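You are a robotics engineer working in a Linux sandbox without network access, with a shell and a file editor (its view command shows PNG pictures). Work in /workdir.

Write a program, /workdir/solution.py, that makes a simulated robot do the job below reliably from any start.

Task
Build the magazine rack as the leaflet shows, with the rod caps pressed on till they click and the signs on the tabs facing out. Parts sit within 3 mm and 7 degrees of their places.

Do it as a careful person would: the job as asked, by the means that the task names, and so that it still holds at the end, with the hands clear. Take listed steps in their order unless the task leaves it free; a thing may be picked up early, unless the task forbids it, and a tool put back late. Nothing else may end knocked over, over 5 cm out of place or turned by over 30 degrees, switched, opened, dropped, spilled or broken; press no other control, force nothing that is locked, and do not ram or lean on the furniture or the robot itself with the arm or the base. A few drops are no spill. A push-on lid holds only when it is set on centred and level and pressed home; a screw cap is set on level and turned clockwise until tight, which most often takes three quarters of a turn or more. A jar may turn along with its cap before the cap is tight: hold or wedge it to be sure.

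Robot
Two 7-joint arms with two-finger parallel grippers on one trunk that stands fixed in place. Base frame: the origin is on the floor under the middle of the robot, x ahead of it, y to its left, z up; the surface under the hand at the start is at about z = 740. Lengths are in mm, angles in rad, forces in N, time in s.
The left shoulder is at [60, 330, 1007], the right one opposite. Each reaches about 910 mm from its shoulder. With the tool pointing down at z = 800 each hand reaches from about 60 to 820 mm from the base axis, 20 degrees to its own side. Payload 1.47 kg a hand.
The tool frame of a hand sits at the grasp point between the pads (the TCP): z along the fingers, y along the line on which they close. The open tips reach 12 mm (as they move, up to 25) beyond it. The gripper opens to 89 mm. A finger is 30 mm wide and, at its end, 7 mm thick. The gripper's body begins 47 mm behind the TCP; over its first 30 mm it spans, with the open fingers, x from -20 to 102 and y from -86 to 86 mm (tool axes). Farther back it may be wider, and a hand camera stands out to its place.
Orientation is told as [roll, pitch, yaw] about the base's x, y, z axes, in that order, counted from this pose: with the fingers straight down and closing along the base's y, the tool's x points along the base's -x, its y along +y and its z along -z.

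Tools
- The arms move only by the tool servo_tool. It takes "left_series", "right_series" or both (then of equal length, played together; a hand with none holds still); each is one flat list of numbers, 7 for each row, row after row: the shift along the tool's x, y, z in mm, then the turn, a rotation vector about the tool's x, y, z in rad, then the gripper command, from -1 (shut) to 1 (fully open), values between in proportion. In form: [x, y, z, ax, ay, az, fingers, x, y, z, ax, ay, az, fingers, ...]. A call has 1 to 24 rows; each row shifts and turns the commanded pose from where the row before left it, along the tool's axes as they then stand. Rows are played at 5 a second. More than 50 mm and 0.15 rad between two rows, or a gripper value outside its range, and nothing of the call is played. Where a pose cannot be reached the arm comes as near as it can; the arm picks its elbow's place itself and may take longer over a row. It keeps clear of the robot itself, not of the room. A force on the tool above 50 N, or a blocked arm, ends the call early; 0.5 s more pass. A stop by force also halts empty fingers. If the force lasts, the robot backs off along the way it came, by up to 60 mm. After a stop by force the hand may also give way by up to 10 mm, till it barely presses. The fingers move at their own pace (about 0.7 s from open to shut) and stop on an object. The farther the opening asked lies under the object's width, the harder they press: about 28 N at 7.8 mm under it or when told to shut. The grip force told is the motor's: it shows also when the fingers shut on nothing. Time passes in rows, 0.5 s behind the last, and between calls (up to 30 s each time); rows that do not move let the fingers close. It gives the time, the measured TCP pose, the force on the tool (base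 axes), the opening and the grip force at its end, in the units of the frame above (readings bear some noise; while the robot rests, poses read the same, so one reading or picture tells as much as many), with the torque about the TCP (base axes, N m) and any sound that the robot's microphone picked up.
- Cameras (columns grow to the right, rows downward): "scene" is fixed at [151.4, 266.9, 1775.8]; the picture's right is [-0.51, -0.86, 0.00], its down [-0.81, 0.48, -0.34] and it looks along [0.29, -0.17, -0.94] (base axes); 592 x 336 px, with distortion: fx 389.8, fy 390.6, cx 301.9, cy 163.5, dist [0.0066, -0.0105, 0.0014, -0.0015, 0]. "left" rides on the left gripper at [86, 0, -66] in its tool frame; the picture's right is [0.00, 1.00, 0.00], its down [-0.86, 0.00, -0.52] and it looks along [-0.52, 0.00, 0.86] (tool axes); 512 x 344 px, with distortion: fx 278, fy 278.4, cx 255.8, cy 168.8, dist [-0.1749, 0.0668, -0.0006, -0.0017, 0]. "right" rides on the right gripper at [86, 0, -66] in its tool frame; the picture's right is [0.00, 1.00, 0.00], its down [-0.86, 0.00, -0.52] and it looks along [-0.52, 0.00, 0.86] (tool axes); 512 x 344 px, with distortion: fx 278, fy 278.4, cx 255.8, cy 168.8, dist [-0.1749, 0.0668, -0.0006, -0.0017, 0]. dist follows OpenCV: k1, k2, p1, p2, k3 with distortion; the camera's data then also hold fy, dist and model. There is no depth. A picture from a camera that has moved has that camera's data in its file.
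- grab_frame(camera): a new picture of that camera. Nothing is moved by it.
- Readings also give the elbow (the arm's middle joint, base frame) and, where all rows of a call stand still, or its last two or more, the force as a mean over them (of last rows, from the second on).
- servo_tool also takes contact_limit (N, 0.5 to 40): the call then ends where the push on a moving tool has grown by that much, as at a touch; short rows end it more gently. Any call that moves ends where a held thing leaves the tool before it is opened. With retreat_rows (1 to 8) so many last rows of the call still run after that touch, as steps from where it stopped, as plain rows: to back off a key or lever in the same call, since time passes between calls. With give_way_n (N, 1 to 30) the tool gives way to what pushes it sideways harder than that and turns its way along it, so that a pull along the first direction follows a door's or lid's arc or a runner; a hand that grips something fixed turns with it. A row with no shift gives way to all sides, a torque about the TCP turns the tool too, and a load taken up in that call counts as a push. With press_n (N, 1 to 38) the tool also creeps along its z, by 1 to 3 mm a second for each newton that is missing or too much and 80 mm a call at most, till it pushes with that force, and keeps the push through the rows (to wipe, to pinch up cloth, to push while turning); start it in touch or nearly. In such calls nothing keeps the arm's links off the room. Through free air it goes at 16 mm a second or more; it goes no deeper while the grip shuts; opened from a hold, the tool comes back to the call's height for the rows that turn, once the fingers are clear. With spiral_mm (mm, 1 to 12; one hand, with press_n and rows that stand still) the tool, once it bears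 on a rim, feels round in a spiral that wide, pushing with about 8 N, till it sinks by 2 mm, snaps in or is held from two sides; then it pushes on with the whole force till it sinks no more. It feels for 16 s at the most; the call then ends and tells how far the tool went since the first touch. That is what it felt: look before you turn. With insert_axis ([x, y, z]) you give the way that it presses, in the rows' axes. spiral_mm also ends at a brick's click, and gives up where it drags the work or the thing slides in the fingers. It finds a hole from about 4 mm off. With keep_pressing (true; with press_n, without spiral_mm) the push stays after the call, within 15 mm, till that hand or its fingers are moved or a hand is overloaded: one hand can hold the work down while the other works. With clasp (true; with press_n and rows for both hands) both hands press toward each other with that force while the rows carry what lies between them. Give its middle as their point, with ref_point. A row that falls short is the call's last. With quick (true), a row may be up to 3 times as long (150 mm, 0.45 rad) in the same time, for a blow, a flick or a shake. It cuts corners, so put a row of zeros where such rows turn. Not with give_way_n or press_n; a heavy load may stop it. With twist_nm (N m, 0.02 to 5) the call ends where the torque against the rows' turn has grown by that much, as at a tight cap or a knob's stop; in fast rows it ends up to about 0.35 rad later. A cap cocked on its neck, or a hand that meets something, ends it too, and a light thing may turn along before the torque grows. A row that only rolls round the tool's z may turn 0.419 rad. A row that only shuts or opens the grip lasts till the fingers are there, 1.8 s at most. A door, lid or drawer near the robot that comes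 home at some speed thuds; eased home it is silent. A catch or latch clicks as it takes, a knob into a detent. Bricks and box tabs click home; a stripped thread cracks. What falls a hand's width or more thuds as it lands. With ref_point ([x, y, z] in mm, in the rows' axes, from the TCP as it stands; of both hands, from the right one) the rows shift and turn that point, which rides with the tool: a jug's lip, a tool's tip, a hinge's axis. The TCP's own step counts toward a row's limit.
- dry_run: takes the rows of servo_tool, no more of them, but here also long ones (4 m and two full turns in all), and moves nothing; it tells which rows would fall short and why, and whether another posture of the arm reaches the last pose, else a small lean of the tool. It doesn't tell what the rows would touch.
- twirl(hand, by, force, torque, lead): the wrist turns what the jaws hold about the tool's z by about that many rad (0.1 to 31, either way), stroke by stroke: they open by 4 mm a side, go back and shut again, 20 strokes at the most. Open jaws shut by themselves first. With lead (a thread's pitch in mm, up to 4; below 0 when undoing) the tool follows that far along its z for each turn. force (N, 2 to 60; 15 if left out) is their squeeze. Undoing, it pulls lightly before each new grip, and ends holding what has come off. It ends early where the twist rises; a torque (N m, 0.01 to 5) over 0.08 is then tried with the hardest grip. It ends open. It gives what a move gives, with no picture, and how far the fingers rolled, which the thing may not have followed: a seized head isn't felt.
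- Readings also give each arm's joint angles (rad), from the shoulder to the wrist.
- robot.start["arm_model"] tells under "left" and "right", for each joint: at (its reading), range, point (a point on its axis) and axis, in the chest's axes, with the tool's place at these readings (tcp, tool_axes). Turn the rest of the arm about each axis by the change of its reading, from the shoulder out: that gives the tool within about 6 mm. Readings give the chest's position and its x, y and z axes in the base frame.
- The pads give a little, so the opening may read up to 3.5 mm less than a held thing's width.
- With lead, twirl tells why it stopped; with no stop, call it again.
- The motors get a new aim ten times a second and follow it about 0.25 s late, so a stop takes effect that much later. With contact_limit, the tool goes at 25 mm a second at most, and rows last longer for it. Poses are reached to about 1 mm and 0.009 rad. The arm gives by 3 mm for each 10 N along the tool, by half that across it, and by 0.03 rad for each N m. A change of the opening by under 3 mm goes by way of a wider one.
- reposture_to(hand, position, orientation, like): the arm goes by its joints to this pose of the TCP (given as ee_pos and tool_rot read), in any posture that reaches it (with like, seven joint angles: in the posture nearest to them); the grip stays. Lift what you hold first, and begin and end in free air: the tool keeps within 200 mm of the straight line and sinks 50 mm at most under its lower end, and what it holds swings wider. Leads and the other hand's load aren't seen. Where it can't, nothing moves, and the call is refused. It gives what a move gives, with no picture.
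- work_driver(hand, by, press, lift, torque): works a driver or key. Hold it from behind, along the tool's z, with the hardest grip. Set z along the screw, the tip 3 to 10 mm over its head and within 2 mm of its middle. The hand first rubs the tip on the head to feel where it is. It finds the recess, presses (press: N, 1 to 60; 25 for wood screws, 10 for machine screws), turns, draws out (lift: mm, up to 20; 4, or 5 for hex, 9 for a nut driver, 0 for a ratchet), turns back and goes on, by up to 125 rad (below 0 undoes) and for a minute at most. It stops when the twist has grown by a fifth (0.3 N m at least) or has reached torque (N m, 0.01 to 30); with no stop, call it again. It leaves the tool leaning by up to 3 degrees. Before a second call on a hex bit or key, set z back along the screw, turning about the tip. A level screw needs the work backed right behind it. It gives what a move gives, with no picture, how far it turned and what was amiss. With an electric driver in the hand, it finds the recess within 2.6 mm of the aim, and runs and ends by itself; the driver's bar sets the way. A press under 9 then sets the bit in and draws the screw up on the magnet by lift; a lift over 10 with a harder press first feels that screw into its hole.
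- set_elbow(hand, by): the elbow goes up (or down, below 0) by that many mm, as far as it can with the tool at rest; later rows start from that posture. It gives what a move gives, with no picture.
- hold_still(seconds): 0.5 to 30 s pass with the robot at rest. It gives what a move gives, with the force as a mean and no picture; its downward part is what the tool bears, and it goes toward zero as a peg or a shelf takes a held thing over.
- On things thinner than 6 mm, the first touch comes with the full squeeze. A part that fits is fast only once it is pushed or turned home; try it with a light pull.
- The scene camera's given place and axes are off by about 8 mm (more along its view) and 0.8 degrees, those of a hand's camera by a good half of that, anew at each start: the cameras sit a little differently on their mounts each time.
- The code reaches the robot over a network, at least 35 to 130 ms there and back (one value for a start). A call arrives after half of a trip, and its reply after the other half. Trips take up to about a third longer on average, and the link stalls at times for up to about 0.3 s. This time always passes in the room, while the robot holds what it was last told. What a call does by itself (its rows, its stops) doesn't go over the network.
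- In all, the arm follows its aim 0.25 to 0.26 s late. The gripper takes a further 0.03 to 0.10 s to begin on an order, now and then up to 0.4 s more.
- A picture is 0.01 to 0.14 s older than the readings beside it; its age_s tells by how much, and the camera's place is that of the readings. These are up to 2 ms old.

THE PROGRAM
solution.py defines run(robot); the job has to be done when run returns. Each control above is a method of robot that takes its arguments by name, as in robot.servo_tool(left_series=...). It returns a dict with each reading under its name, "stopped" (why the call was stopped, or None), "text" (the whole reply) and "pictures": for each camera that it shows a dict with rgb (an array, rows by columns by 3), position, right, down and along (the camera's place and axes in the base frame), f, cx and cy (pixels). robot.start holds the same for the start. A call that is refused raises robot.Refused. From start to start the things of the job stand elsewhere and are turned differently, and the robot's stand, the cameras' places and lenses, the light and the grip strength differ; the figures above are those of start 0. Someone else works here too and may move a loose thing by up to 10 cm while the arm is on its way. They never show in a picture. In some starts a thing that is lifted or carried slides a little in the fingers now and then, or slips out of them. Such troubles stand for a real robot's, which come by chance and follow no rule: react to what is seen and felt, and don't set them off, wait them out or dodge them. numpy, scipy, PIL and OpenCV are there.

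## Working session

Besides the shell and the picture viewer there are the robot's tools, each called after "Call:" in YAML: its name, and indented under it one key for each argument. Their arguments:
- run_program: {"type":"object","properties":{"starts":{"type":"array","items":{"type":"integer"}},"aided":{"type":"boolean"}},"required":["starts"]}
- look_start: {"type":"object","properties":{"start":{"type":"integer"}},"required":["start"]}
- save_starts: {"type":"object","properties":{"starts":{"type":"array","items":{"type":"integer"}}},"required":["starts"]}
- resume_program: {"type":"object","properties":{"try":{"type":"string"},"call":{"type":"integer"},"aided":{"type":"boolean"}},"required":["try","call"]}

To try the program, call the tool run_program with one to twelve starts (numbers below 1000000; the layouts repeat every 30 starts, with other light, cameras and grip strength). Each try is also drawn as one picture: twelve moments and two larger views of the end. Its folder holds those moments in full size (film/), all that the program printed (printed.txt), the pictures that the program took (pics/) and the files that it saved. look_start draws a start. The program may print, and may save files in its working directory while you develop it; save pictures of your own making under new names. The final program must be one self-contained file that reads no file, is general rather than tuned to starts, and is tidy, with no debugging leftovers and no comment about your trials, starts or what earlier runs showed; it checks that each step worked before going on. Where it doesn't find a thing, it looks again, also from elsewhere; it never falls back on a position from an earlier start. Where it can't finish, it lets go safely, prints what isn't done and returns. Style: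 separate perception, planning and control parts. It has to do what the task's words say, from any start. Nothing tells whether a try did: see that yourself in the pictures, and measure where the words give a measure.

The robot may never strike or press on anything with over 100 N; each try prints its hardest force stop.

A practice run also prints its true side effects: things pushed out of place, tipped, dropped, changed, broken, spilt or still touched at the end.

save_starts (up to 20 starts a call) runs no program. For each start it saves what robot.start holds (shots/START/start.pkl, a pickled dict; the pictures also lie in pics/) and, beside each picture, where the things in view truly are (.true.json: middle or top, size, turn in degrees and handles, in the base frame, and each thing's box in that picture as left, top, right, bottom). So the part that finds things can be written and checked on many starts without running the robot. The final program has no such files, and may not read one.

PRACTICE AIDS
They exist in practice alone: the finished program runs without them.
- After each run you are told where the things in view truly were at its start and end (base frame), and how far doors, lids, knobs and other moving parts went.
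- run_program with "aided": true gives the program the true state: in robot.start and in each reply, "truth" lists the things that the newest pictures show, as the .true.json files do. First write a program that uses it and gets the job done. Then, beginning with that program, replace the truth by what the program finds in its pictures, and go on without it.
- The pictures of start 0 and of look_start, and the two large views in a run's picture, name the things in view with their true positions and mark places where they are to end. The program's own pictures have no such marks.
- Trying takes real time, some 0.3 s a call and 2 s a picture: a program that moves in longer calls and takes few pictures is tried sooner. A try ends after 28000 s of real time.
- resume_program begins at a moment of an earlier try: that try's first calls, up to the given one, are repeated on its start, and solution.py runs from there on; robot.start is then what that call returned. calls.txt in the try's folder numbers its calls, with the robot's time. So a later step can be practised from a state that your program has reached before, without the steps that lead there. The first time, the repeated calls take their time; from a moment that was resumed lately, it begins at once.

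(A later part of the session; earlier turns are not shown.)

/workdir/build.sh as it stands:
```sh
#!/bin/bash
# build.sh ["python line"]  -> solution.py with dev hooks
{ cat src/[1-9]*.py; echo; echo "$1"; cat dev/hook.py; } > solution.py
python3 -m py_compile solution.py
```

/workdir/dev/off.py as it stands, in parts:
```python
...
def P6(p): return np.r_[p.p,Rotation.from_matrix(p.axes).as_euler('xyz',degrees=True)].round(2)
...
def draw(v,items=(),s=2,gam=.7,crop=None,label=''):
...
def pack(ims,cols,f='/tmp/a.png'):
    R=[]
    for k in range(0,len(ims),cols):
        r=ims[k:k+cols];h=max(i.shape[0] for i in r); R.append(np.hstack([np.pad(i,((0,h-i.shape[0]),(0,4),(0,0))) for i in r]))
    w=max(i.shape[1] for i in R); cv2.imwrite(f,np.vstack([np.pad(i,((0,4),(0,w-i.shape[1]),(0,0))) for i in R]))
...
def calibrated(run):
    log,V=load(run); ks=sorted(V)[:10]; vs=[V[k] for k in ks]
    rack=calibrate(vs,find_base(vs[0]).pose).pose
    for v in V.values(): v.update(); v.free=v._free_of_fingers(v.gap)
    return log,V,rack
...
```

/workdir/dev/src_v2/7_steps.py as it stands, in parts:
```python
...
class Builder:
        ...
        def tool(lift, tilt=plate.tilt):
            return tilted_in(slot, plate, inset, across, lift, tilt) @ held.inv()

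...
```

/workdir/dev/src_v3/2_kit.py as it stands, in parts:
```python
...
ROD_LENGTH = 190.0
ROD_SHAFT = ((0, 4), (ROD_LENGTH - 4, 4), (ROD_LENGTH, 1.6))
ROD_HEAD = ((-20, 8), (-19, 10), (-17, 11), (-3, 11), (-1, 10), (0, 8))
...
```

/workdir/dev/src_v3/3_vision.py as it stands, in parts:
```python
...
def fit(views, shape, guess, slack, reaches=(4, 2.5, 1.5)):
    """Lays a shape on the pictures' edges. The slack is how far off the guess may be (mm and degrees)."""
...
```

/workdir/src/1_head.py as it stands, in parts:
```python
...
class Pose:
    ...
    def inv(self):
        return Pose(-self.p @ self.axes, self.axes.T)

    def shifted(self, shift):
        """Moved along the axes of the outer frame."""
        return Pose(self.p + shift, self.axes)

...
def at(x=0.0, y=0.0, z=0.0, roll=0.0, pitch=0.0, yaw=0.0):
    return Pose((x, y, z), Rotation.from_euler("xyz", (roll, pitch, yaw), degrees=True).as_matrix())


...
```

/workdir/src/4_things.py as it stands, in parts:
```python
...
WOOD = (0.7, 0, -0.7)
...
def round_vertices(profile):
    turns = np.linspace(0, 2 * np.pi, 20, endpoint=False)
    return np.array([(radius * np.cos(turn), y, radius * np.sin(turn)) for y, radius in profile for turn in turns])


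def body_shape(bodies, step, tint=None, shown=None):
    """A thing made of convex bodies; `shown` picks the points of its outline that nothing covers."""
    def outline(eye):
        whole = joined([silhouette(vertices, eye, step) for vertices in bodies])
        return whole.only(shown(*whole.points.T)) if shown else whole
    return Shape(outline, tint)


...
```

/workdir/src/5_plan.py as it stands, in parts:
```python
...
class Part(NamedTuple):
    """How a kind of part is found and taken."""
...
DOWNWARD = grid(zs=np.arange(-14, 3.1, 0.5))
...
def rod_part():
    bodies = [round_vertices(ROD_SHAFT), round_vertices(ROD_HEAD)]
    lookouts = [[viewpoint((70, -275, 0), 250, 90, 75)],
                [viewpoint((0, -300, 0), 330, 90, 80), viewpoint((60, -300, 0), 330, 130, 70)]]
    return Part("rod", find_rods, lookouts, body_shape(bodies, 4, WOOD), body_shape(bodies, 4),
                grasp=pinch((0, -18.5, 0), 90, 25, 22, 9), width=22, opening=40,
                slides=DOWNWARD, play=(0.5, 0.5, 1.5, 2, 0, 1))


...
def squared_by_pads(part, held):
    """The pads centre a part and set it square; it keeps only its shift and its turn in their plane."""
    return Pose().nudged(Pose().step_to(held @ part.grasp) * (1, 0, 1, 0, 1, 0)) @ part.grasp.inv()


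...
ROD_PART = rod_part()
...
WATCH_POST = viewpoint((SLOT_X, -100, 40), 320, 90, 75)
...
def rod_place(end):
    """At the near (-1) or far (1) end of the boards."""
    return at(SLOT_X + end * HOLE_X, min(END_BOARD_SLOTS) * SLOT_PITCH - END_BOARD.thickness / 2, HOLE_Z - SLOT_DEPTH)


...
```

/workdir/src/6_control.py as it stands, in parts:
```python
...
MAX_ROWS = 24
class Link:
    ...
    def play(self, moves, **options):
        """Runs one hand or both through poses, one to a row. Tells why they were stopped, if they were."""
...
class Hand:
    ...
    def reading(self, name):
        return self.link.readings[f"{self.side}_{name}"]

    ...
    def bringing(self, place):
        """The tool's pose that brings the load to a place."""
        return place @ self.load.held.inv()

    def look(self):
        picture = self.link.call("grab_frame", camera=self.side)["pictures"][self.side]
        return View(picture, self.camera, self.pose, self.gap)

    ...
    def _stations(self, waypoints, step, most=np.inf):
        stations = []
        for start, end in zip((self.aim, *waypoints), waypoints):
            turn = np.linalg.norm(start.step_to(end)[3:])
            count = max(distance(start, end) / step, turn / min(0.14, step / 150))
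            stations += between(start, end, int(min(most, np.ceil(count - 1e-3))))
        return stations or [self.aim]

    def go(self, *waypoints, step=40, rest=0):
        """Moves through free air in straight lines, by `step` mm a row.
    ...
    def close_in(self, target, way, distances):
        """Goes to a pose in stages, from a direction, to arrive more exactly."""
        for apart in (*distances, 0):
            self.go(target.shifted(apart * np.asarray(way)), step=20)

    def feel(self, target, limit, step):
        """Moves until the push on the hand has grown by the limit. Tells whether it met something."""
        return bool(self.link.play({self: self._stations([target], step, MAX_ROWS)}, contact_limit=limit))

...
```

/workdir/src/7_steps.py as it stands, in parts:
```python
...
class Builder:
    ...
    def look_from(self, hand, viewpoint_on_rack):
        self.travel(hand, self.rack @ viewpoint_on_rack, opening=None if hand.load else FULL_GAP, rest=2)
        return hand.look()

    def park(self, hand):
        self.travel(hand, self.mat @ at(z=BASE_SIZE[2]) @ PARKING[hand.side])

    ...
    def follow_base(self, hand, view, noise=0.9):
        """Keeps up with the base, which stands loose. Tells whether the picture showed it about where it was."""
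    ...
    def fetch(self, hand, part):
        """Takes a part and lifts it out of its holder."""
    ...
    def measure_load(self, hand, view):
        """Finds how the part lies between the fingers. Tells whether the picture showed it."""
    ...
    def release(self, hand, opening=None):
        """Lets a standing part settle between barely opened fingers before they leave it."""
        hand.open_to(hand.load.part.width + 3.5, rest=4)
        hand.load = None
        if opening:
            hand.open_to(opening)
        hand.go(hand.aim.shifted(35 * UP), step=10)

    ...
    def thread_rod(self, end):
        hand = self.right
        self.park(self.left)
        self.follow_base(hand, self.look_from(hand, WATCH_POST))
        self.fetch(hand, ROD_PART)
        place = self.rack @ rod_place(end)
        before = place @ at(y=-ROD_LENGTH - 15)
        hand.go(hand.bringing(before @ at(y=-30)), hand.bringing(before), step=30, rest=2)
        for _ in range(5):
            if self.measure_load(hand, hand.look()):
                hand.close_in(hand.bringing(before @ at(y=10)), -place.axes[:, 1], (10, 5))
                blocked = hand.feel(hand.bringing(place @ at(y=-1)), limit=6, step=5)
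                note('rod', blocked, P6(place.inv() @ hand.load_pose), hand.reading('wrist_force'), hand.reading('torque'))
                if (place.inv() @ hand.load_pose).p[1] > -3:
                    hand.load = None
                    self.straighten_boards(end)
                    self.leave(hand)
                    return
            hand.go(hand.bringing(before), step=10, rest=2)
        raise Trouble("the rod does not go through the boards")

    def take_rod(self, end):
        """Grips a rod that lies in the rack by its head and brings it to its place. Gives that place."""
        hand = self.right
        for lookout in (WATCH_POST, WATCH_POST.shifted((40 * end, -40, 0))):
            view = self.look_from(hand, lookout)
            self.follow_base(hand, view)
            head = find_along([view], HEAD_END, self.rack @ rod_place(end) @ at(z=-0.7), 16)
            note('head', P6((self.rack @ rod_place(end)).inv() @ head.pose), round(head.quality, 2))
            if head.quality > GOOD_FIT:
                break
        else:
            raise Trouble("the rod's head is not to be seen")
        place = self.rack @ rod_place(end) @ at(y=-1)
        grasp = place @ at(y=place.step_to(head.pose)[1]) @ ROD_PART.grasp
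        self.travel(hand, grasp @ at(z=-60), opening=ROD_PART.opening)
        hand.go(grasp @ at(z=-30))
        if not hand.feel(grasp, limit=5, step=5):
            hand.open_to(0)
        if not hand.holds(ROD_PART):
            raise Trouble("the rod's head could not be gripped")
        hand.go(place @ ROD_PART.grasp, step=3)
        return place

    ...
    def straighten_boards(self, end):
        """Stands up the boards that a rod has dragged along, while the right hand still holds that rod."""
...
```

```bash
cd /workdir && cat > dev/stats.py <<'E'
import sys,re,glob
import numpy as np
for d in sorted(glob.glob(f'/workdir/runs/{sys.argv[1]}*'),key=lambda s:int(s.split('start')[1])):
    out=[];cur=None
    for l in open(d+'/notes.txt'):
        m=re.match(r'\[\d+\] ===== (.*)',l)
        if m: cur={'n':m[1],'peck':0,'held':[],'rod':0,'x':''};out.append(cur);continue
        if cur is None: continue
        if '] peck' in l: cur['peck']+=1
        if '] rod ' in l: cur['rod']+=1
        if 'leans' in l: cur['x']+='l'
        if 'Looking again' in l: cur['x']+='LOST'
        if 'base lost' in l: cur['x']+='BL'
        if 'blocked' in l: cur['x']+='B'
        m=re.match(r'\[\d+\] held \[(.*)\] (.*)',l)
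        if m:
            v=np.array(m[1].split(),float); cur['held'].append(v)
    def f(c):
        big=[f"({v[0]:.0f},{v[1]:.0f},{v[2]:.1f},r{v[3]:.0f},p{v[4]:.0f})" for v in c['held'] if np.abs(v[:3]).max()>3]
        n=c['n'].split(); n=n[0][0]+n[-1][0]
        return f"{n}{c['peck'] or c['rod'] or ''}{'h%d'%len(c['held']) if len(c['held'])>1 else ''}{c['x']}{''.join(big)}"
    print(d.split('_')[-1],' '.join(map(f,out[1:])))
E
python3 dev/stats.py 022
```

```text
start0 d11 d21 d33 e12 e24 nr1lll fr1lll ncl fcl ssl gt1 pt1 yt1 bt9h2
start2 d11 d21 d31 e11 e24 nr1lll fr1lll ncll fcll ssl gt1 pt3 yt2 bt1
start5 d11 d21 d32 e11 e22 nr1lllll fr1ll ncl fcl ssl gt1 pt4 yt2 bt2
start6 d11 d21 d32 e14 e26 nr5h5
start7 d11 d21 d32 e15 e21 nr1llll fr1lll ncl fcl ssl gt1 pt1 yt1 btLOST
start8 d15 d22 d32 e13 e23 nr1lllll fr1lll ncl fcl ssl gt2 pt1 yt2 bt2
start9 d11 d21 d32 e11 e22 nr1ll fr1lll ncl fcll ssl gt1 pt2 yt1 bt2
start11 d11 d21 d31 e13 e22 nr1llll fr1lllll ncl fcll ssl gt5 pt2 yt1 bt1
start12 d11 d21 d31 e13 e22 nr1lll fr1lll ncl fcll ssl gt3 pt6 yt3 bt4
start13 d12 d21 d39h2 e11 e22 nr1llllllllll fr2h2lll ncl fcl ssl gt1 pt1 yt3 bt6h4B(0,3,2.8,r-1,p0)
start14 d11 d22 d32 e12 e24 nr1ll fr1lll ncl fcl ssl gt2 pt2 yt2 bt4
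start15 d11 d21 d31 e11 e21 nr1lll fr2h2ll ncl fcl ssl gt1 pt1 yt2 bt1
```

```bash
cd /workdir && for r in runs/022_* runs/021_start{1,4,10}; do awk '/===== (near|far) rod/{f=1} /===== near cap/{f=0} f' $r/notes.txt | grep -e "] held" -e "] rod " | cut -c1-100 | sed 's/\[[0-9]*\] //' | paste - - | sed "s/^/${r#runs/} /" ; done; cat > /tmp/t1.py <<'E'
exec(open('dev/off.py').read())
log,V,rack=calibrated('022_start6')
ims=[]
for k in (185,191,203):
    v=V[k]; g=v.tool@ROD_PART.grasp.inv()@at(-1.9,0,0)
    f=fit([v],ROD_PART.carried,g,ROD_PART.play,reaches=(6,4,2.5,1.5))
    ims.append(draw(v,[(ROD_PART.carried,f.pose)],s=3,crop=30,label=k,gam=.6))
pack(ims,3)
E
python3 /tmp/t1.py
```

```text
022_start0 held [-0.12 -0.7   0.99 -0.16  0.    0.25] 0.72	rod False [ 1.02 -1.41  0.65 -0.05 -0.14 -0.04] [-2.8, -1.0, 0.1] [0.04, 0.01, 0.08]
022_start0 held [-0.03 -0.35  0.29 -0.31  0.    0.33] 0.72	rod False [-0.68 -1.08  0.53  0.41  0.01 -0.28] [0.3, -0.7, 1.1] [-0.01, -0.04, -0.04]
022_start11 held [-0.2  -0.26  0.32 -0.1   0.    0.07] 0.74	rod False [ 0.78 -1.07  0.76  0.16  0.2  -0.11] [-2.2, -1.8, -2.9] [-0.1, 0.02, 0.1]
022_start11 held [-0.28 -0.62  0.12 -0.21  0.    0.08] 0.74	rod False [ 0.25 -2.3   0.5   0.05  0.15  0.14] [-1.0, -2.0, -1.4] [0.0, 0.04, -0.02]
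022_start12 held [-0.1  -0.33  1.   -0.27 -0.   -0.34] 0.65	rod False [ 1.43 -0.76 -0.31  0.3  -0.02  0.37] [-1.5, -1.2, 1.9] [-0.02, 0.06, 0.03]
022_start12 held [-0.45 -0.91  0.45 -0.27 -0.   -0.17] 0.66	rod False [-1.02 -2.07 -0.03 -0.12  0.19 -0.05] [2.3, -0.4, -0.1] [-0.03, -0.01, -0.05]
022_start13 held [-0.15 -0.58  0.8  -0.58 -0.   -0.01] 0.69	rod False [-0.76  0.81 -0.4   0.03  0.08 -0.07] [0.4, -0.6, 0.0] [0.0, 0.01, -0.01]
022_start13 held [-0.95 -0.62 -0.33  0.52 -0.    0.74] 0.73	rod True [  1.81 -57.55  -1.57  -0.07   0.09   0.28] [-2.7, -0.2, -0.4] [0.02, 0.06, 0.22]
022_start13 held [ 0.01 -0.67 -0.07  0.4  -0.    0.55] 0.73	rod False [-1.28 -1.23 -0.22 -0.07  0.1  -0.09] [0.0, -0.1, -0.3] [-0.03, -0.02, -0.02]
022_start14 held [-0.13 -0.7   1.18 -0.39 -0.   -0.35] 0.68	rod False [-1.35 -1.58  0.39  0.12 -0.12 -0.13] [-0.8, 0.2, -0.5] [-0.01, 0.02, -0.03]
022_start14 held [-0.15 -0.58 -0.   -0.08 -0.   -0.42] 0.69	rod False [ 0.34 -1.76 -0.61 -0.16  0.08  0.12] [-1.1, 0.0, 0.4] [0.03, -0.01, -0.01]
022_start15 held [-0.56 -1.01  0.28 -0.64 -0.   -0.23] 0.7	rod False [-0.18 -0.95  0.72  0.1  -0.24  0.03] [0.5, 0.2, 0.3] [-0.03, 0.0, -0.01]
022_start15 held [-0.28 -0.34  0.72 -0.42 -0.   -0.34] 0.68	rod True [  0.76 -41.16  -0.73   0.08   0.12   0.2 ] [-0.5, -0.6, 1.0] [-0.06, 0.03, 0.01]
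022_start15 held [-0.64 -0.89 -0.01  0.45 -0.    0.1 ] 0.72	rod False [-0.95 -2.04  0.31 -0.26  0.22 -0.  ] [0.1, 0.6, 0.1] [0.01, 0.0, -0.01]
022_start2 held [ 0.32 -0.76  0.43 -0.1  -0.   -0.26] 0.73	rod False [-0.47 -1.02 -0.45  0.19  0.2   0.15] [0.4, 0.5, 0.0] [-0.02, -0.01, 0.02]
022_start2 held [ 0.26 -0.65 -0.15 -0.03 -0.   -0.41] 0.72	rod False [ 1.38 -0.1  -0.81  0.09  0.15  0.2 ] [0.0, 0.3, 0.1] [-0.05, -0.03, 0.02]
022_start5 held [ 0.11 -0.   -0.31 -1.16 -0.   -0.16] 0.7	rod False [-1.05  0.63 -0.12  0.11 -0.    0.22] [-0.9, 0.4, -0.3] [0.01, 0.01, 0.01]
022_start5 held [-0.42 -0.67 -0.6   0.02 -0.    0.58] 0.73	rod False [ 0.06 -1.57 -0.88  0.14  0.1  -0.09] [0.3, 0.8, 0.5] [0.01, 0.07, 0.03]
022_start6 held [-0.68 -0.78  0.1  -0.12 -0.   -0.24] 0.69	rod True [-1.27 -4.97 -0.47  0.02  0.01 -0.18] [0.8, 0.7, -0.3] [-0.01, 0.04, -0.03]
022_start6 held [ 0.07 -0.76  0.32  0.69 -0.    0.37] 0.71	rod True [   0.86 -184.53   -0.21   -0.21    0.01   -0.61] [-0.4, 0.3, -0.6] [0.01, 0.0, 0.02]
022_start6 held [ 0.08 -0.73  0.31  0.78 -0.    0.2 ] 0.71	rod True [ -0.74 -25.26   0.25   0.06   0.12   0.27] [-2.0, 0.0, 0.7] [0.05, 0.02, 0.13]
022_start6 held [-0.16 -0.5   0.48 -0.32  0.    0.71] 0.74	rod True [ -0.93 -26.47  -0.41   0.14   0.01   0.12] [-1.2, -0.2, 1.0] [0.01, 0.02, 0.03]
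022_start6 held [-0.1  -0.58 -0.37  0.59  0.   -0.25] 0.73	rod True [  0.33 -54.53  -0.1   -0.07   0.18  -0.  ] [-2.8, -0.3, 1.7] [0.02, 0.02, 0.16]
022_start7 held [-0.32 -0.69  0.18  0.02 -0.    0.07] 0.75	rod False [-0.28 -1.83  0.57  0.01 -0.01 -0.04] [-0.1, -2.8, -2.9] [-0.01, 0.0, -0.02]
022_start7 held [-0.51 -0.72 -0.76  0.31 -0.    0.14] 0.75	rod False [ 0.81 -2.59 -0.54 -0.09  0.09 -0.21] [-1.9, -0.7, -0.2] [0.01, 0.03, 0.04]
022_start8 held [-0.24 -0.74  1.   -0.3  -0.   -0.23] 0.68	rod False [-0.24 -0.46 -0.6   0.19  0.2   0.04] [0.2, -1.7, 2.3] [-0.01, -0.02, -0.1]
022_start8 held [-0.45 -0.66  0.32 -0.1   0.    0.7 ] 0.69	rod False [-0.95 -0.57 -0.97 -0.08 -0.11  0.03] [-1.1, -2.7, 5.2] [0.04, 0.03, 0.0]
022_start9 held [-0.37 -0.39  0.38 -0.3  -0.   -0.27] 0.68	rod False [-1.07 -0.1   0.59  0.12 -0.12 -0.13] [0.1, 0.4, 0.4] [0.01, 0.01, 0.0]
022_start9 held [-0.4  -0.31  1.14 -0.43 -0.   -0.09] 0.68	rod False [-0.79 -0.17 -0.33 -0.03  0.24 -0.19] [-1.1, -0.6, 0.8] [-0.01, 0.02, -0.02]
021_start1 held [-0.17 -0.31  1.27  0.08 -0.    0.15] 0.7	rod True [ 2.06 -8.41 -0.12  0.06 -0.01  0.02] [-0.2, 0.1, -0.2] [0.04, -0.02, 0.05]
021_start1 held [-0.14 -0.33 -0.3  -0.09  0.    0.51] 0.7	rod False [-0.29 -2.29  0.58  0.2   0.09  0.  ] [0.2, -1.2, -0.1] [-0.04, 0.02, 0.03]
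021_start1 held [ 0.02 -0.13  0.96 -0.21 -0.   -0.01] 0.72	rod False [ 0.69 -0.75  0.7  -0.15 -0.01  0.2 ] [-0.2, -0.7, -0.6] [0.01, 0.0, -0.03]
021_start4 held [-0.47 -0.73  0.54 -0.28 -0.   -0.03] 0.71	rod False [ 0.58 -0.44  0.06  0.24  0.12 -0.07] [0.3, -0.9, 0.8] [-0.02, -0.01, 0.01]
021_start4 held [-0.17 -0.6   0.31 -0.27  0.    0.04] 0.71	rod False [ 0.56 -1.18 -1.25 -0.02  0.07  0.08] [0.3, -0.1, -0.4] [0.0, -0.03, 0.01]
021_start10 held [-0.33 -0.44  1.01 -0.35 -0.   -0.05] 0.68	rod True [  0.01 -20.41  -0.99   0.01  -0.09   0.04] [0.3, -0.1, 1.6] [0.02, 0.01, 0.0]
021_start10 held [-0.02 -0.37  0.16  0.46 -0.    0.2 ] 0.7	rod True [  1.08 -31.16  -0.7    0.07   0.12   0.11] [-1.3, 0.2, 1.9] [0.02, -0.01, 0.06]
021_start10 held [-0.14 -0.7   0.41  0.79 -0.    0.07] 0.7	rod False [ 1.15 -0.29  0.76  0.29 -0.24 -0.16] [-2.0, -0.4, 2.3] [0.04, 0.02, 0.04]
021_start10 held [-0.45 -0.55  0.49 -0.09 -0.   -0.44] 0.69	rod False [ 1.19 -2.29  0.23  0.1   0.23  0.08] [-0.8, -0.2, -0.5] [-0.04, 0.05, 0.07]
```

View /tmp/a.png

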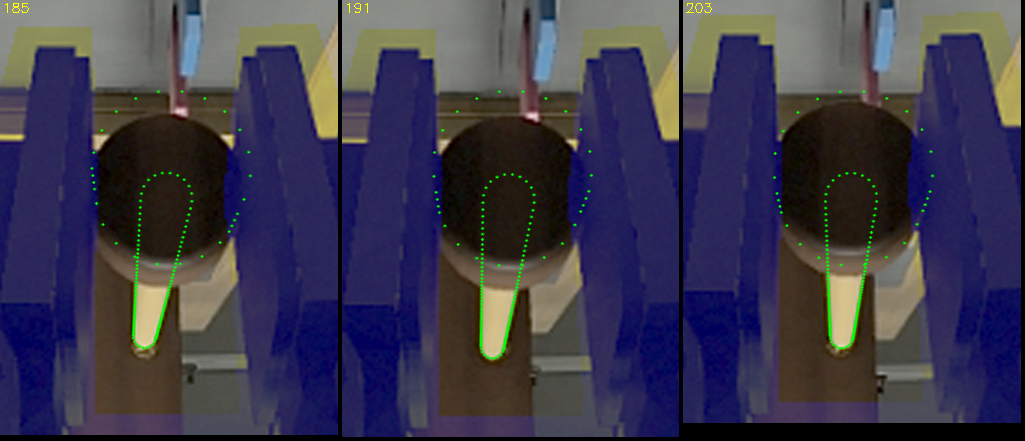

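```bash
cd /workdir && python3 - <<'E'
p='src/5_plan.py'; s=open(p).read()
s=s.replace('''    return Part("rod", find_rods, lookouts, body_shape(bodies, 4, WOOD), body_shape(bodies, 4),
''','''    beyond_head = joined_shapes(body_shape(bodies[:1], 4, None, lambda x, y, z: y > 80), body_shape(bodies[1:], 2))
    return Part("rod", find_rods, lookouts, body_shape(bodies, 4, WOOD), beyond_head,
''') if 0 else s.replace('''    return Part("rod", find_rods, lookouts, body_shape(bodies, 4, WOOD), body_shape(bodies, 4),
''','''    return Part("rod", find_rods, lookouts,
                body_shape(bodies, 4, WOOD), body_shape(bodies, 3, None, lambda x, y, z: (y > 80) | (np.hypot(x, z) > 5)),
''')
open(p,'w').write(s)
E
cat > /tmp/t1.py <<'E'
exec(open('dev/off.py').read())
import re
def note(*a): pass
old=body_shape([round_vertices(ROD_SHAFT), round_vertices(ROD_HEAD)],4)
ims=[]
for run in ['022_start6','021_start10','022_start13','022_start15','022_start5','022_start8','022_start12']:
    log,V,rack=calibrated(run)
    on=False
    for l in open(f'runs/{run}/notes.txt'):
        if '=====' in l: on='rod' in l
        m=re.match(r'\[(\d+)\] grip 0 \S+ \[(.*)\]',l)
        if on and m:
            g=np.array(m[2].split(),float); held=squared_by_pads(ROD_PART,(ROD_PART.grasp@at(*g)).inv()); print(run)
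        m=re.match(r'\[(\d+)\] held',l)
        if on and m:
            v=V[int(m[1])]; g=v.tool@held; out=''
            for sh in (old,ROD_PART.carried):
                f=fit([v],sh,g,ROD_PART.play,reaches=(6,4,2.5,1.5)); d=g.inv()@f.pose
                out+=f" {P6(d)[[0,1,2,3,5]]} tip{(d@(0,190,0))[[0,2]].round(1)} {f.quality:.2f} |"
            print('  ',m[1],out)
            if len(ims)<8 : ims.append(draw(v,[(ROD_PART.carried,f.pose)],s=3,crop=16,label=m[1],gam=.6))
pack(ims,4)
E
python3 /tmp/t1.py
```

```text
022_start6
   185  [-0.12 -0.77  0.49 -0.1  -0.17] tip[0.5 0.2] 0.68 | [-0.13 -0.76  0.5  -0.1  -0.18] tip[0.5 0.2] 0.97 |
   191  [-0.17 -0.99  0.71  0.7   0.2 ] tip[-0.8  3. ] 0.70 | [-0.15 -0.97  0.69  0.71  0.21] tip[-0.8  3.1] 0.97 |
   197  [-0.32 -0.97  0.98  1.39  0.4 ] tip[-1.7  5.6] 0.68 | [-0.29 -0.87  0.9   1.42  0.42] tip[-1.7  5.6] 0.95 |
   203  [-0.53 -0.99  0.9   1.08  1.12] tip[-4.3  4.5] 0.70 | [-0.49 -0.98  0.9   1.09  1.14] tip[-4.3  4.5] 0.97 |
   209  [-0.37 -0.94  0.98  1.52  0.97] tip[-3.6  6. ] 0.67 | [-0.29 -0.91  0.96  1.63  0.99] tip[-3.6  6.4] 0.93 |
021_start10
   173  [-0.31 -0.71  0.75 -0.34  0.03] tip[-0.4 -0.4] 0.68 | [-0.32 -0.41  0.74 -0.33  0.02] tip[-0.4 -0.4] 0.91 |
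   179  [-0.37 -0.3   0.83  0.06  0.08] tip[-0.6  1. ] 0.70 | [-0.34 -0.3   0.83  0.07  0.09] tip[-0.6  1. ] 0.92 |
   185  [-0.42 -0.87  1.02  0.91  0.18] tip[-1.  4.] 0.69 | [-0.45 -0.42  1.1   0.88  0.17] tip[-1.  4.] 0.94 |
021_start10
   234  [-0.27 -0.71  0.34 -0.19 -0.43] tip[ 1.2 -0.3] 0.68 | [-0.27 -0.57  0.26 -0.15 -0.43] tip[ 1.2 -0.2] 0.92 |
022_start13
   193  [-0.19 -0.56  0.73 -0.59 -0.09] tip[ 0.1 -1.2] 0.69 | [-0.21 -0.61  0.77 -0.61 -0.1 ] tip[ 0.1 -1.2] 0.92 |
022_start13
   302  [-0.62 -0.59 -0.4   0.56  0.7 ] tip[-2.9  1.5] 0.73 | [-0.55 -0.6  -0.42  0.57  0.72] tip[-3.   1.5] 0.92 |
   308  [-0.8  -0.61 -0.39  1.01  1.24] tip[-4.9  3. ] 0.73 | [-0.7  -0.53 -0.45  1.03  1.28] tip[-5.  3.] 0.93 |
022_start15
   167  [-0.54 -1.02  0.13 -0.56 -0.18] tip[ 0.1 -1.7] 0.71 | [-0.45 -1.    0.16 -0.56 -0.15] tip[ 0.  -1.7] 0.96 |
022_start15
   207  [-0.51 -0.34  0.69 -0.38 -0.27] tip[ 0.4 -0.6] 0.67 | [-0.47 -0.31  0.69 -0.38 -0.25] tip[ 0.4 -0.6] 0.92 |
   213  [-0.59 -0.9   0.64  0.02 -0.21] tip[0.1 0.7] 0.69 | [-0.56 -0.88  0.62  0.04 -0.2 ] tip[0.1 0.8] 0.92 |
022_start5
   171  [ 0.02 -0.02  0.05 -1.19 -0.12] tip[ 0.4 -3.9] 0.70 | [ 0.01  0.01  0.05 -1.19 -0.12] tip[ 0.4 -3.9] 0.92 |
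022_start5
   229  [-0.12 -0.82 -0.35 -0.06  0.6 ] tip[-2.1 -0.6] 0.72 | [-0.12 -0.72 -0.43 -0.03  0.6 ] tip[-2.1 -0.5] 0.92 |
022_start8
   187  [-0.11 -0.97  0.12 -0.17 -0.18] tip[ 0.5 -0.5] 0.67 | [-0.21 -0.63 -0.14 -0.09 -0.22] tip[ 0.5 -0.4] 0.93 |
022_start8
   245  [-0.42 -0.55  0.28 -0.09  0.72] tip[-2.8 -0. ] 0.69 | [-0.31 -0.54  0.29 -0.09  0.75] tip[-2.8 -0. ] 0.93 |
022_start12
   173  [-0.52 -0.34  0.94 -0.23 -0.38] tip[0.7 0.2] 0.65 | [-0.5  -0.3   0.94 -0.22 -0.37] tip[0.7 0.2] 0.92 |
022_start12
   213  [-0.46 -0.9   0.41 -0.19 -0.14] tip[-0.  -0.2] 0.65 | [-0.46 -0.87  0.4  -0.18 -0.14] tip[ 0.  -0.2] 0.94 |
```

View /tmp/a.png

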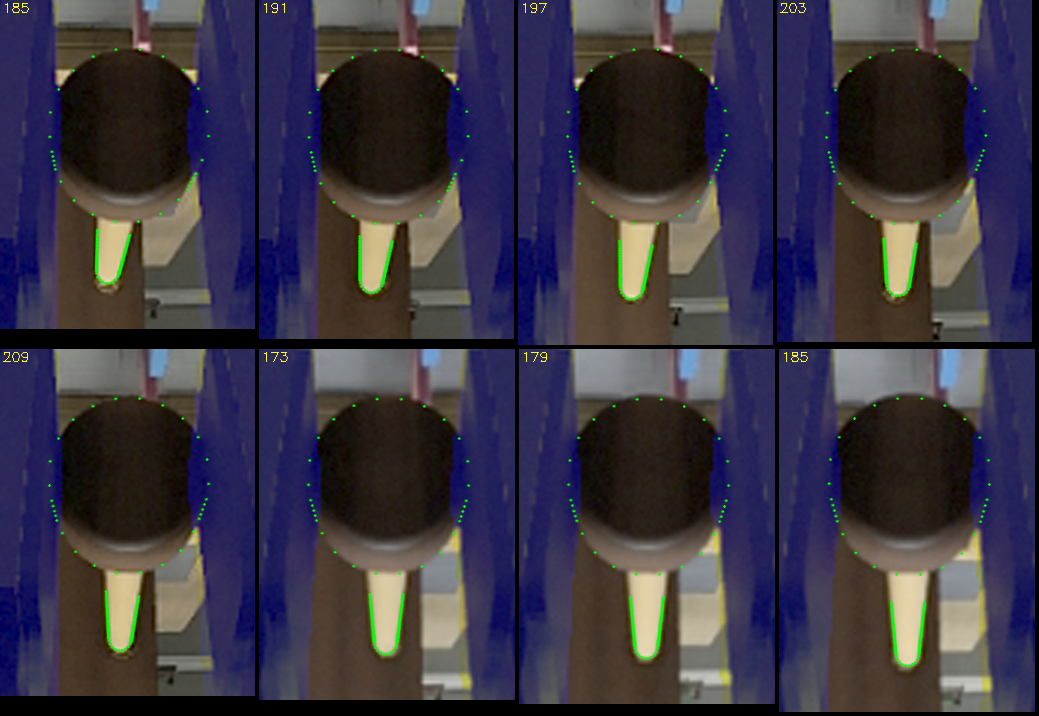

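```bash
cd /workdir && python3 - <<'E'
p='src/5_plan.py'; s=open(p).read()
s=s.replace("slides=DOWNWARD, play=(0.5, 0.5, 1.5, 2, 0, 1))","slides=DOWNWARD, play=(0.1, 0.1, 1.5, 2, 0, 1))")
open(p,'w').write(s)
E
cat > /tmp/x.py <<'E'
FROM=('022_start6',171,'near rod')
def EXTRA(self):
    end=-1
    hand = self.right
    self.park(self.left)
    self.follow_base(hand, self.look_from(hand, WATCH_POST))
    self.fetch(hand, ROD_PART)
    place = self.rack @ rod_place(end)
    before = place @ at(y=-ROD_LENGTH - 15)
    hand.go(hand.bringing(before @ at(y=-30)), hand.bringing(before), step=30, rest=2)
    for opts in ({'give_way_n':1},{},{'give_way_n':1.5},{'give_way_n':1},{}):
        self.measure_load(hand, hand.look())
        hand.close_in(hand.bringing(before @ at(y=10)), -place.axes[:, 1], (10, 5))
        b=hand.feel(hand.bringing(place @ at(y=-135)), limit=6, step=5)
        note(opts,'rod', b, P6(place.inv() @ hand.load_pose), hand.reading('wrist_force'), hand.reading('torque'))
        if not b:
          for y in (-90,-45,-1):
            b=self.link.play({hand: hand._stations([hand.bringing(place @ at(y=y))], 5, 24)}, contact_limit=6, **opts)
            note('rod', b, P6(place.inv() @ hand.load_pose), hand.reading('wrist_force'), hand.reading('torque'))
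            if b: break
        hand.go(hand.bringing(before), step=10, rest=2)
E
./build.sh "$(cat /tmp/x.py)"
```

```text
(no output)
```

Call:
resume_program:
  try: "022_start6"
  call: 171

```text
start 6: the program ran to its end; ended at 374 s after 69 calls; force stops 0; side effects: none; picture: runs/023_start6/film.png
truly, at the start (base frame, mm): end board middle [415.0, 467.0, 829.0], turned -90.0 degrees; divider middle [415.0, 515.0, 811.0], turned -90.0 degrees; divider middle [415.0, 419.0, 811.0], turned -90.0 degrees; divider middle [415.0, 323.0, 811.0], turned -90.0 degrees; end board middle [415.0, 371.0, 829.0], turned -90.0 degrees; tie rod middle [466.0, -105.0, 767.0], turned 0.0 degrees; tie rod middle [536.0, -105.0, 767.0], turned 0.0 degrees; season tab middle [305.0, -131.0, 769.0], turned -90.0 degrees; season tab middle [305.0, -5.0, 769.0], turned -90.0 degrees; season tab middle [305.0, -194.0, 769.0], turned -90.0 degrees; season tab middle [305.0, -68.0, 769.0], turned -90.0 degrees; rod cap middle [390.0, -59.0, 760.0], turned -90.0 degrees; rod cap middle [390.0, -139.0, 760.0], turned -90.0 degrees; rack base middle [415.0, 160.0, 759.0], turned -90.0 degrees; rack project board middle [415.0, 160.0, 754.0], turned -90.0 degrees; rack leaflet middle [757.0, 113.0, 873.0], turned -101.0 degrees
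truly, at the end (base frame, mm): end board middle [427.0, 239.0, 839.0], turned -90.0 degrees; divider middle [427.0, 160.0, 821.0], turned -90.0 degrees; divider middle [427.0, 198.0, 822.0], turned -90.0 degrees; divider middle [427.0, 118.0, 821.0], turned -90.0 degrees; end board middle [428.0, 71.0, 839.0], turned -90.0 degrees; tie rod middle [465.0, -105.0, 767.0], turned 0.0 degrees; tie rod middle [535.0, -105.0, 767.0], turned 0.0 degrees; season tab middle [305.0, -131.0, 769.0], turned -90.0 degrees; season tab middle [305.0, -5.0, 769.0], turned -90.0 degrees; season tab middle [305.0, -194.0, 769.0], turned -90.0 degrees; season tab middle [305.0, -68.0, 769.0], turned -90.0 degrees; rod cap middle [390.0, -59.0, 760.0], turned -90.0 degrees; rod cap middle [390.0, -139.0, 760.0], turned -91.0 degrees; rack base middle [415.0, 160.0, 759.0], turned -90.0 degrees; rack leaflet middle [757.0, 113.0, 873.0], turned -101.0 degrees; rack project board middle [415.0, 160.0, 754.0], turned -90.0 degrees
The rack is built.
```

```bash
cd /workdir && grep -v -e carried -e cand runs/023_start6/notes.txt | cut -c1-220; grep give_way runs/023_start6/trace.txt | cut -c1-330 | head -4
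```

```text
[171] ===== extra
[174] base [-0.31  0.07  0.05] 1.0
[178] close rod [ 119.43 -350.93   -1.7     0.07    0.     -0.05] 0.87
[182] grip 0 21.6 [ 1.72 -0.06  1.62 -0.22  0.27  0.16]
[185] held [-0.24 -0.03  0.16 -0.14 -0.   -0.05] 0.93
[189] {'give_way_n': 1} rod False [   0.18 -135.48   -1.39    0.45    0.12   -0.22] [0.4, 0.1, -0.3] [0.02, -0.01, -0.01]
[190] rod None [  0.16 -90.88  -1.     0.45   0.01  -0.16] [-0.9, -0.4, -0.1] [0.0, 0.03, -0.02]
[191] rod None [  0.06 -46.07  -1.11   0.45   0.01  -0.16] [-0.3, 0.5, -0.2] [-0.02, 0.0, -0.02]
[192] rod None [-0.25 -1.97 -0.62  0.45  0.01 -0.16] [-0.7, 0.0, 0.5] [-0.02, -0.03, 0.0]
[194] held [-0.16 -0.03  0.17  0.63 -0.    0.23] 0.91
[198] {} rod False [   0.7  -135.7     1.37    0.16    0.27   -0.03] [0.0, 0.3, -0.2] [-0.05, -0.02, 0.05]
[199] rod None [  0.33 -89.    -0.54   0.16   0.27  -0.09] [-0.7, -0.9, 0.3] [0.0, -0.02, 0.01]
[200] rod None [ -0.33 -43.7    0.45   0.16   0.17  -0.14] [-0.7, 0.7, -0.5] [0.0, 0.02, 0.01]
[201] rod stopped in row 9 (right hand): the force on the tool changed by as much as was asked; the commanded pose now lies on the row's line, as far along as the tool got [ 0.4  -7.7  -0.66  0.16  0.27 -0.09] [-0.2, -0.
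[203] held [ 0.1  -0.03  0.21  0.22 -0.    0.02] 0.94
[207] {'give_way_n': 1.5} rod False [   0.62 -136.2     1.13    0.04   -0.14   -0.08] [-0.1, 0.5, -0.6] [-0.06, -0.03, -0.02]
[208] rod None [  0.72 -91.3    1.32   0.04  -0.14  -0.08] [-0.3, 0.8, -0.4] [0.01, -0.04, 0.01]
[209] rod None [  0.51 -45.7    1.51   0.04  -0.14  -0.08] [-1.0, -0.3, 0.1] [0.0, 0.03, 0.0]
[210] rod None [ 0.11 -1.2   1.    0.04 -0.14 -0.08] [0.4, 0.0, 0.6] [0.0, -0.02, 0.01]
[212] held [-0.25 -0.02 -0.55 -0.33  0.    0.34] 0.94
[216] {'give_way_n': 1} rod False [  -0.44 -136.77   -0.61   -0.06    0.12    0.14] [-0.2, -0.1, -0.2] [-0.04, -0.01, 0.01]
[217] rod None [  0.01 -91.07  -0.42  -0.06   0.12   0.26] [-0.2, -0.4, -0.7] [-0.03, 0.05, 0.0]
[218] rod None [ -0.25 -45.87  -0.84  -0.06   0.01   0.21] [-0.3, 0.7, -0.9] [0.0, 0.0, -0.01]
[219] rod None [ 0.45 -1.3  -0.5  -0.18  0.12  0.14] [1.0, 0.9, -0.4] [0.0, 0.0, 0.01]
[221] held [ 0.02 -0.03  0.13  0.23  0.   -0.21] 0.93
[225] {} rod False [   2.08 -136.53   -1.24    0.05    0.12    0.17] [-0.5, -1.1, 0.7] [-0.08, 0.0, 0.07]
[226] rod None [  2.3  -90.43  -0.55   0.05   0.01  -0.05] [-0.3, 0.6, 0.0] [-0.04, 0.0, 0.02]
[227] rod stopped in row 9 (right hand): the force on the tool changed by as much as was asked; the commanded pose now lies on the row's line, as far along as the tool got [  1.75 -53.01  -1.5    0.16   0.01   0.01] [-1.
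190 servo {'contact_limit': 6, 'give_way_n': 1} t276.8 r n9 [315.5, -44.2, 854.5] [  0.  -25.3  90. ] F[-0.9, -0.4, -0.1] T[0.0, 0.03, -0.02] g21.6 e1286
191 servo {'contact_limit': 6, 'give_way_n': 1} t279.2 r n9 [315.3, 0.6, 854.4] [  0.  -25.3  90. ] F[-0.3, 0.5, -0.2] T[-0.02, 0.0, -0.02] g21.6 e1291
192 servo {'contact_limit': 6, 'give_way_n': 1} t281.6 r n9 [314.9, 44.7, 854.9] [  0.  -25.3  90. ] F[-0.7, 0.0, 0.5] T[-0.02, -0.03, 0.0] g21.6 e1299
208 servo {'contact_limit': 6, 'give_way_n': 1.5} t312.4 r n9 [316.0, -44.3, 857.0] [ -0.2 -24.1  89.9] F[-0.3, 0.8, -0.4] T[0.01, -0.04, 0.01] g21.6 e1288
```

```bash
cd /workdir && python3 - <<'E'
p='src/6_control.py'; s=open(p).read()
s=s.replace('''    def feel(self, target, limit, step):
        """Moves until the push on the hand has grown by the limit. Tells whether it met something."""
        return bool(self.link.play({self: self._stations([target], step, MAX_ROWS)}, contact_limit=limit))''','''    def feel(self, target, limit, step, **options):
        """Moves until the push on the hand has grown by the limit. Tells whether it met something."""
        return bool(self.link.play({self: self._stations([target], step, MAX_ROWS)}, contact_limit=limit, **options))''')
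open(p,'w').write(s)
p='src/7_steps.py'; s=open(p).read()
a=s.index("                blocked = hand.feel(hand.bringing(place @ at(y=-1))"); b=s.index("                    hand.load = None\n                    self.straighten_boards(end)")
s=s[:a]+"                if self.push_rod(place):\n"+s[b:]
s=s.replace('''    def take_rod(self''','''    def push_rod(self, place):
        """Tells whether the rod went through. Once two boards guide it, the hand gives way to them."""
        hand = self.right
        if hand.feel(hand.bringing(place @ at(y=-135)), limit=6, step=5):
            note('rod blocked', P6(place.inv() @ hand.load_pose), hand.reading('wrist_force'), hand.reading('torque'))
            return False
        for _ in range(4):
            hand.feel(hand.bringing(place @ at(y=-1)), limit=6, step=5, give_way_n=1)
            note('rod', P6(place.inv() @ hand.load_pose), hand.reading('wrist_force'), hand.reading('torque'))
            if (place.inv() @ hand.load_pose).p[1] > -5:
                return True
            hand.go(hand.aim.shifted(-12 * place.axes[:, 1]), step=6)
        return False

    def take_rod(self''')
open(p,'w').write(s)
E
for r in 022_start0 022_start13; do echo "## $r"; awk '/===== blue tab/{f=1} f' runs/$r/notes.txt | grep -v -e carried -e cand | cut -c1-120; done; echo; cat > /tmp/t2.py <<'E'
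import glob,re,numpy as np
from collections import defaultdict
S=defaultdict(list)
for d in glob.glob('/workdir/runs/022_*'):
    for l in open(d+'/notes.txt'):
        m=re.match(r'\[\d+\] ===== (.*)',l)
        if m: cur=m[1]
        m=re.match(r'\[\d+\] peck \S+ (\w+) \[(.*?)\]',l)
        if m:
            v=np.array(m[2].split(),float); S[cur.split()[-1] if 'tab' in cur else cur].append((v[1],m[1]=='False' or v[2]<-3.5))
for k,v in sorted(S.items()):
    v=np.array(v); print(k,len(v),'ok',np.sort(v[v[:,1]>0,0]).round(1)); print('     miss',np.sort(v[v[:,1]==0,0]).round(1))
E
python3 /tmp/t2.py
```

```text
## 022_start0
[409] ===== blue tab
[414] close blue tab [-109.31 -227.85  -20.22    0.1     0.     89.96] 1.0
[418] grip 0 32.0 [ 0.72  0.36 -0.45 -0.17  0.02 -0.02]
[422] held [ 0.    0.02 -0.44  0.82  0.    0.  ] 0.94
[422] base [-0.3   0.14  0.05] 0.82
[426] peck 0.0 True [-12.72  -0.73  -0.51] [-1.0, 0.2, 1.5]
[428] peck 0.2 True [-13.27   0.07  -0.7 ] [0.6, -0.4, -0.5]
[430] peck 0.6 True [-12.5   -0.03  -3.07] [0.9, 0.6, 0.0]
[432] peck 1.0 True [-12.41   0.56  -0.7 ] [0.5, 0.5, 0.0]
[434] peck 1.4 True [-12.81   1.85  -0.7 ] [0.5, 0.2, 0.4]
[436] peck -1.5 True [-12.8   -1.95  -1.  ] [1.2, -1.3, 1.9]
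[438] peck 1.0 True [-13.6    0.25  -0.7 ] [-0.1, 0.4, -0.1]
[440] peck -1.1 True [-13.4   -1.95  -0.9 ] [-0.5, -0.6, 0.9]
[442] held [ 0.    0.09  0.47 -1.06  0.    0.  ] 0.92
[442] base [0.22 0.01 0.09] 0.76
[446] peck 0.0 False [-14.09   0.5   -4.68] [-0.7, -0.3, 0.0]
[447] wall True -0.36 [0.6, 1.1, 0.0]
[449] level [ 0.39  0.67 -5.59 -0.35 -6.97 -0.02] [2.2, 0.2, -0.4] [-0.04, -0.11, 0.03]
[453] pressed 3 True [-0.59  0.28  0.04] [-0.2, 0.9, 0.7]
[456] pressed 2 True [-0.85  0.58  0.07] [-0.6, 0.4, 1.3]
## 022_start13
[497] ===== blue tab
[502] close blue tab [-108.37 -227.88  -20.39    0.08   -0.     89.93] 1.0
[506] grip 0 31.9 [ 0.64  2.37 -0.38 -0.27  0.07  0.04]
[510] held [-0.    2.05  1.66 -1.09  0.    0.  ] 0.94
[510] base [0.38 0.79 0.09] 0.93
[514] peck 0.0 True [-13.29  -1.39   1.09] [0.0, 0.0, 0.7]
[516] peck 0.0 False [-11.77  -0.29  -4.91] [0.5, 0.2, 0.3]
[517] wall False -2.0 [0.5, -0.7, 0.2]
[518] level blocked [-0.66 -0.5  -3.97  0.04 -7.23  0.22] [-1.0, -1.0, 0.3]
[520] held [ 0.    3.45  2.8  -1.14  0.    0.  ] 0.92
[520] base [ 0.01 -0.13  0.03] 0.73
[524] peck 0.0 True [-12.87  -0.64   2.32] [-0.1, 0.1, 0.8]
[526] held [ 0.    0.35 -0.04 -0.43  0.    0.  ] 0.92
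[526] base [-0.3   0.13 -0.05] 0.8
[530] peck 0.0 True [-12.36   0.72   2.19] [0.0, -0.9, 1.3]
[532] held [-0.   -1.07 -0.63  0.79  0.    0.  ] 0.94
[532] base [ 0.22 -0.29  0.  ] 0.73
[536] peck 0.0 True [-12.77   0.08   1.61] [0.7, 0.0, 0.3]
[538] peck 0.0 False [-12.58  -0.38  -5.7 ] [-0.4, -0.3, 0.0]
[539] wall False -2.0 [0.0, -0.5, -0.1]
[541] level [-0.43  0.02 -4.87 -0.16 -7.25 -0.24] [0.4, -1.2, -0.8] [-0.06, 0.0, -0.03]
[545] pressed 3 True [-0.27  0.73 -0.74] [0.2, -0.3, 0.3]
[548] pressed 2 True [-0.62  0.54 -0.54] [0.0, -0.6, 0.2]

divider 1 17 ok [-0.4 -0.3 -0.1 -0.1 -0.1 -0.   0.1  0.2  0.2  0.3  0.4  0.6]
     miss [-1.2  0.4  0.6  0.9  1. ]
divider 2 14 ok [-0.6 -0.5 -0.5  0.   0.1  0.2  0.3  0.3  0.5  0.5  0.6  0.8]
     miss [-1.   0.7]
divider 3 28 ok [-0.9 -0.9 -0.8 -0.2 -0.2 -0.2 -0.1 -0.   0.2  0.4  0.4  0.4]
     miss [-1.9 -0.7 -0.6 -0.3 -0.3 -0.2 -0.1 -0.1  0.1  0.2  0.3  0.5  0.7  1.6
  1.6  1.8]
end board 1 27 ok [-0.6 -0.1  0.   0.1  0.1  0.4  0.4  0.5  0.5  0.6  0.9  1. ]
     miss [-1.2 -1.  -0.8 -0.4 -0.3 -0.3  0.2  0.7  0.8  1.   1.   1.   1.3  1.4
  2.1]
end board 2 33 ok [-0.8 -0.6 -0.5 -0.2 -0.   0.1  0.1  0.3  0.3  0.6  0.9  1. ]
     miss [-1.8 -1.7 -1.7 -0.9 -0.7 -0.6 -0.6 -0.3 -0.2  0.2  0.2  0.3  0.3  0.5
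  0.5  0.7  0.8  0.9  1.4  2.   2.2]
tab 95 ok [-0.9 -0.6 -0.6 -0.5 -0.5 -0.5 -0.5 -0.4 -0.4 -0.4 -0.4 -0.4 -0.3 -0.3
 -0.3 -0.3 -0.3 -0.2 -0.2 -0.2 -0.2 -0.2 -0.1 -0.1 -0.1 -0.  -0.   0.
  0.   0.1  0.1  0.2  0.2  0.3  0.3  0.3  0.4  0.4  0.4  0.4  0.5  0.5
  0.6  0.7]
     miss [-2.  -2.  -1.4 -0.8 -0.7 -0.7 -0.7 -0.7 -0.6 -0.6 -0.5 -0.4 -0.4 -0.2
 -0.2 -0.1 -0.1 -0.1 -0.1 -0.1 -0.1 -0.  -0.   0.   0.   0.   0.1  0.1
  0.1  0.2  0.2  0.3  0.3  0.4  0.4  0.5  0.5  0.5  0.6  0.6  0.6  0.7
  0.7  0.7  0.7  0.8  0.9  1.   1.1  1.4  1.8]
```

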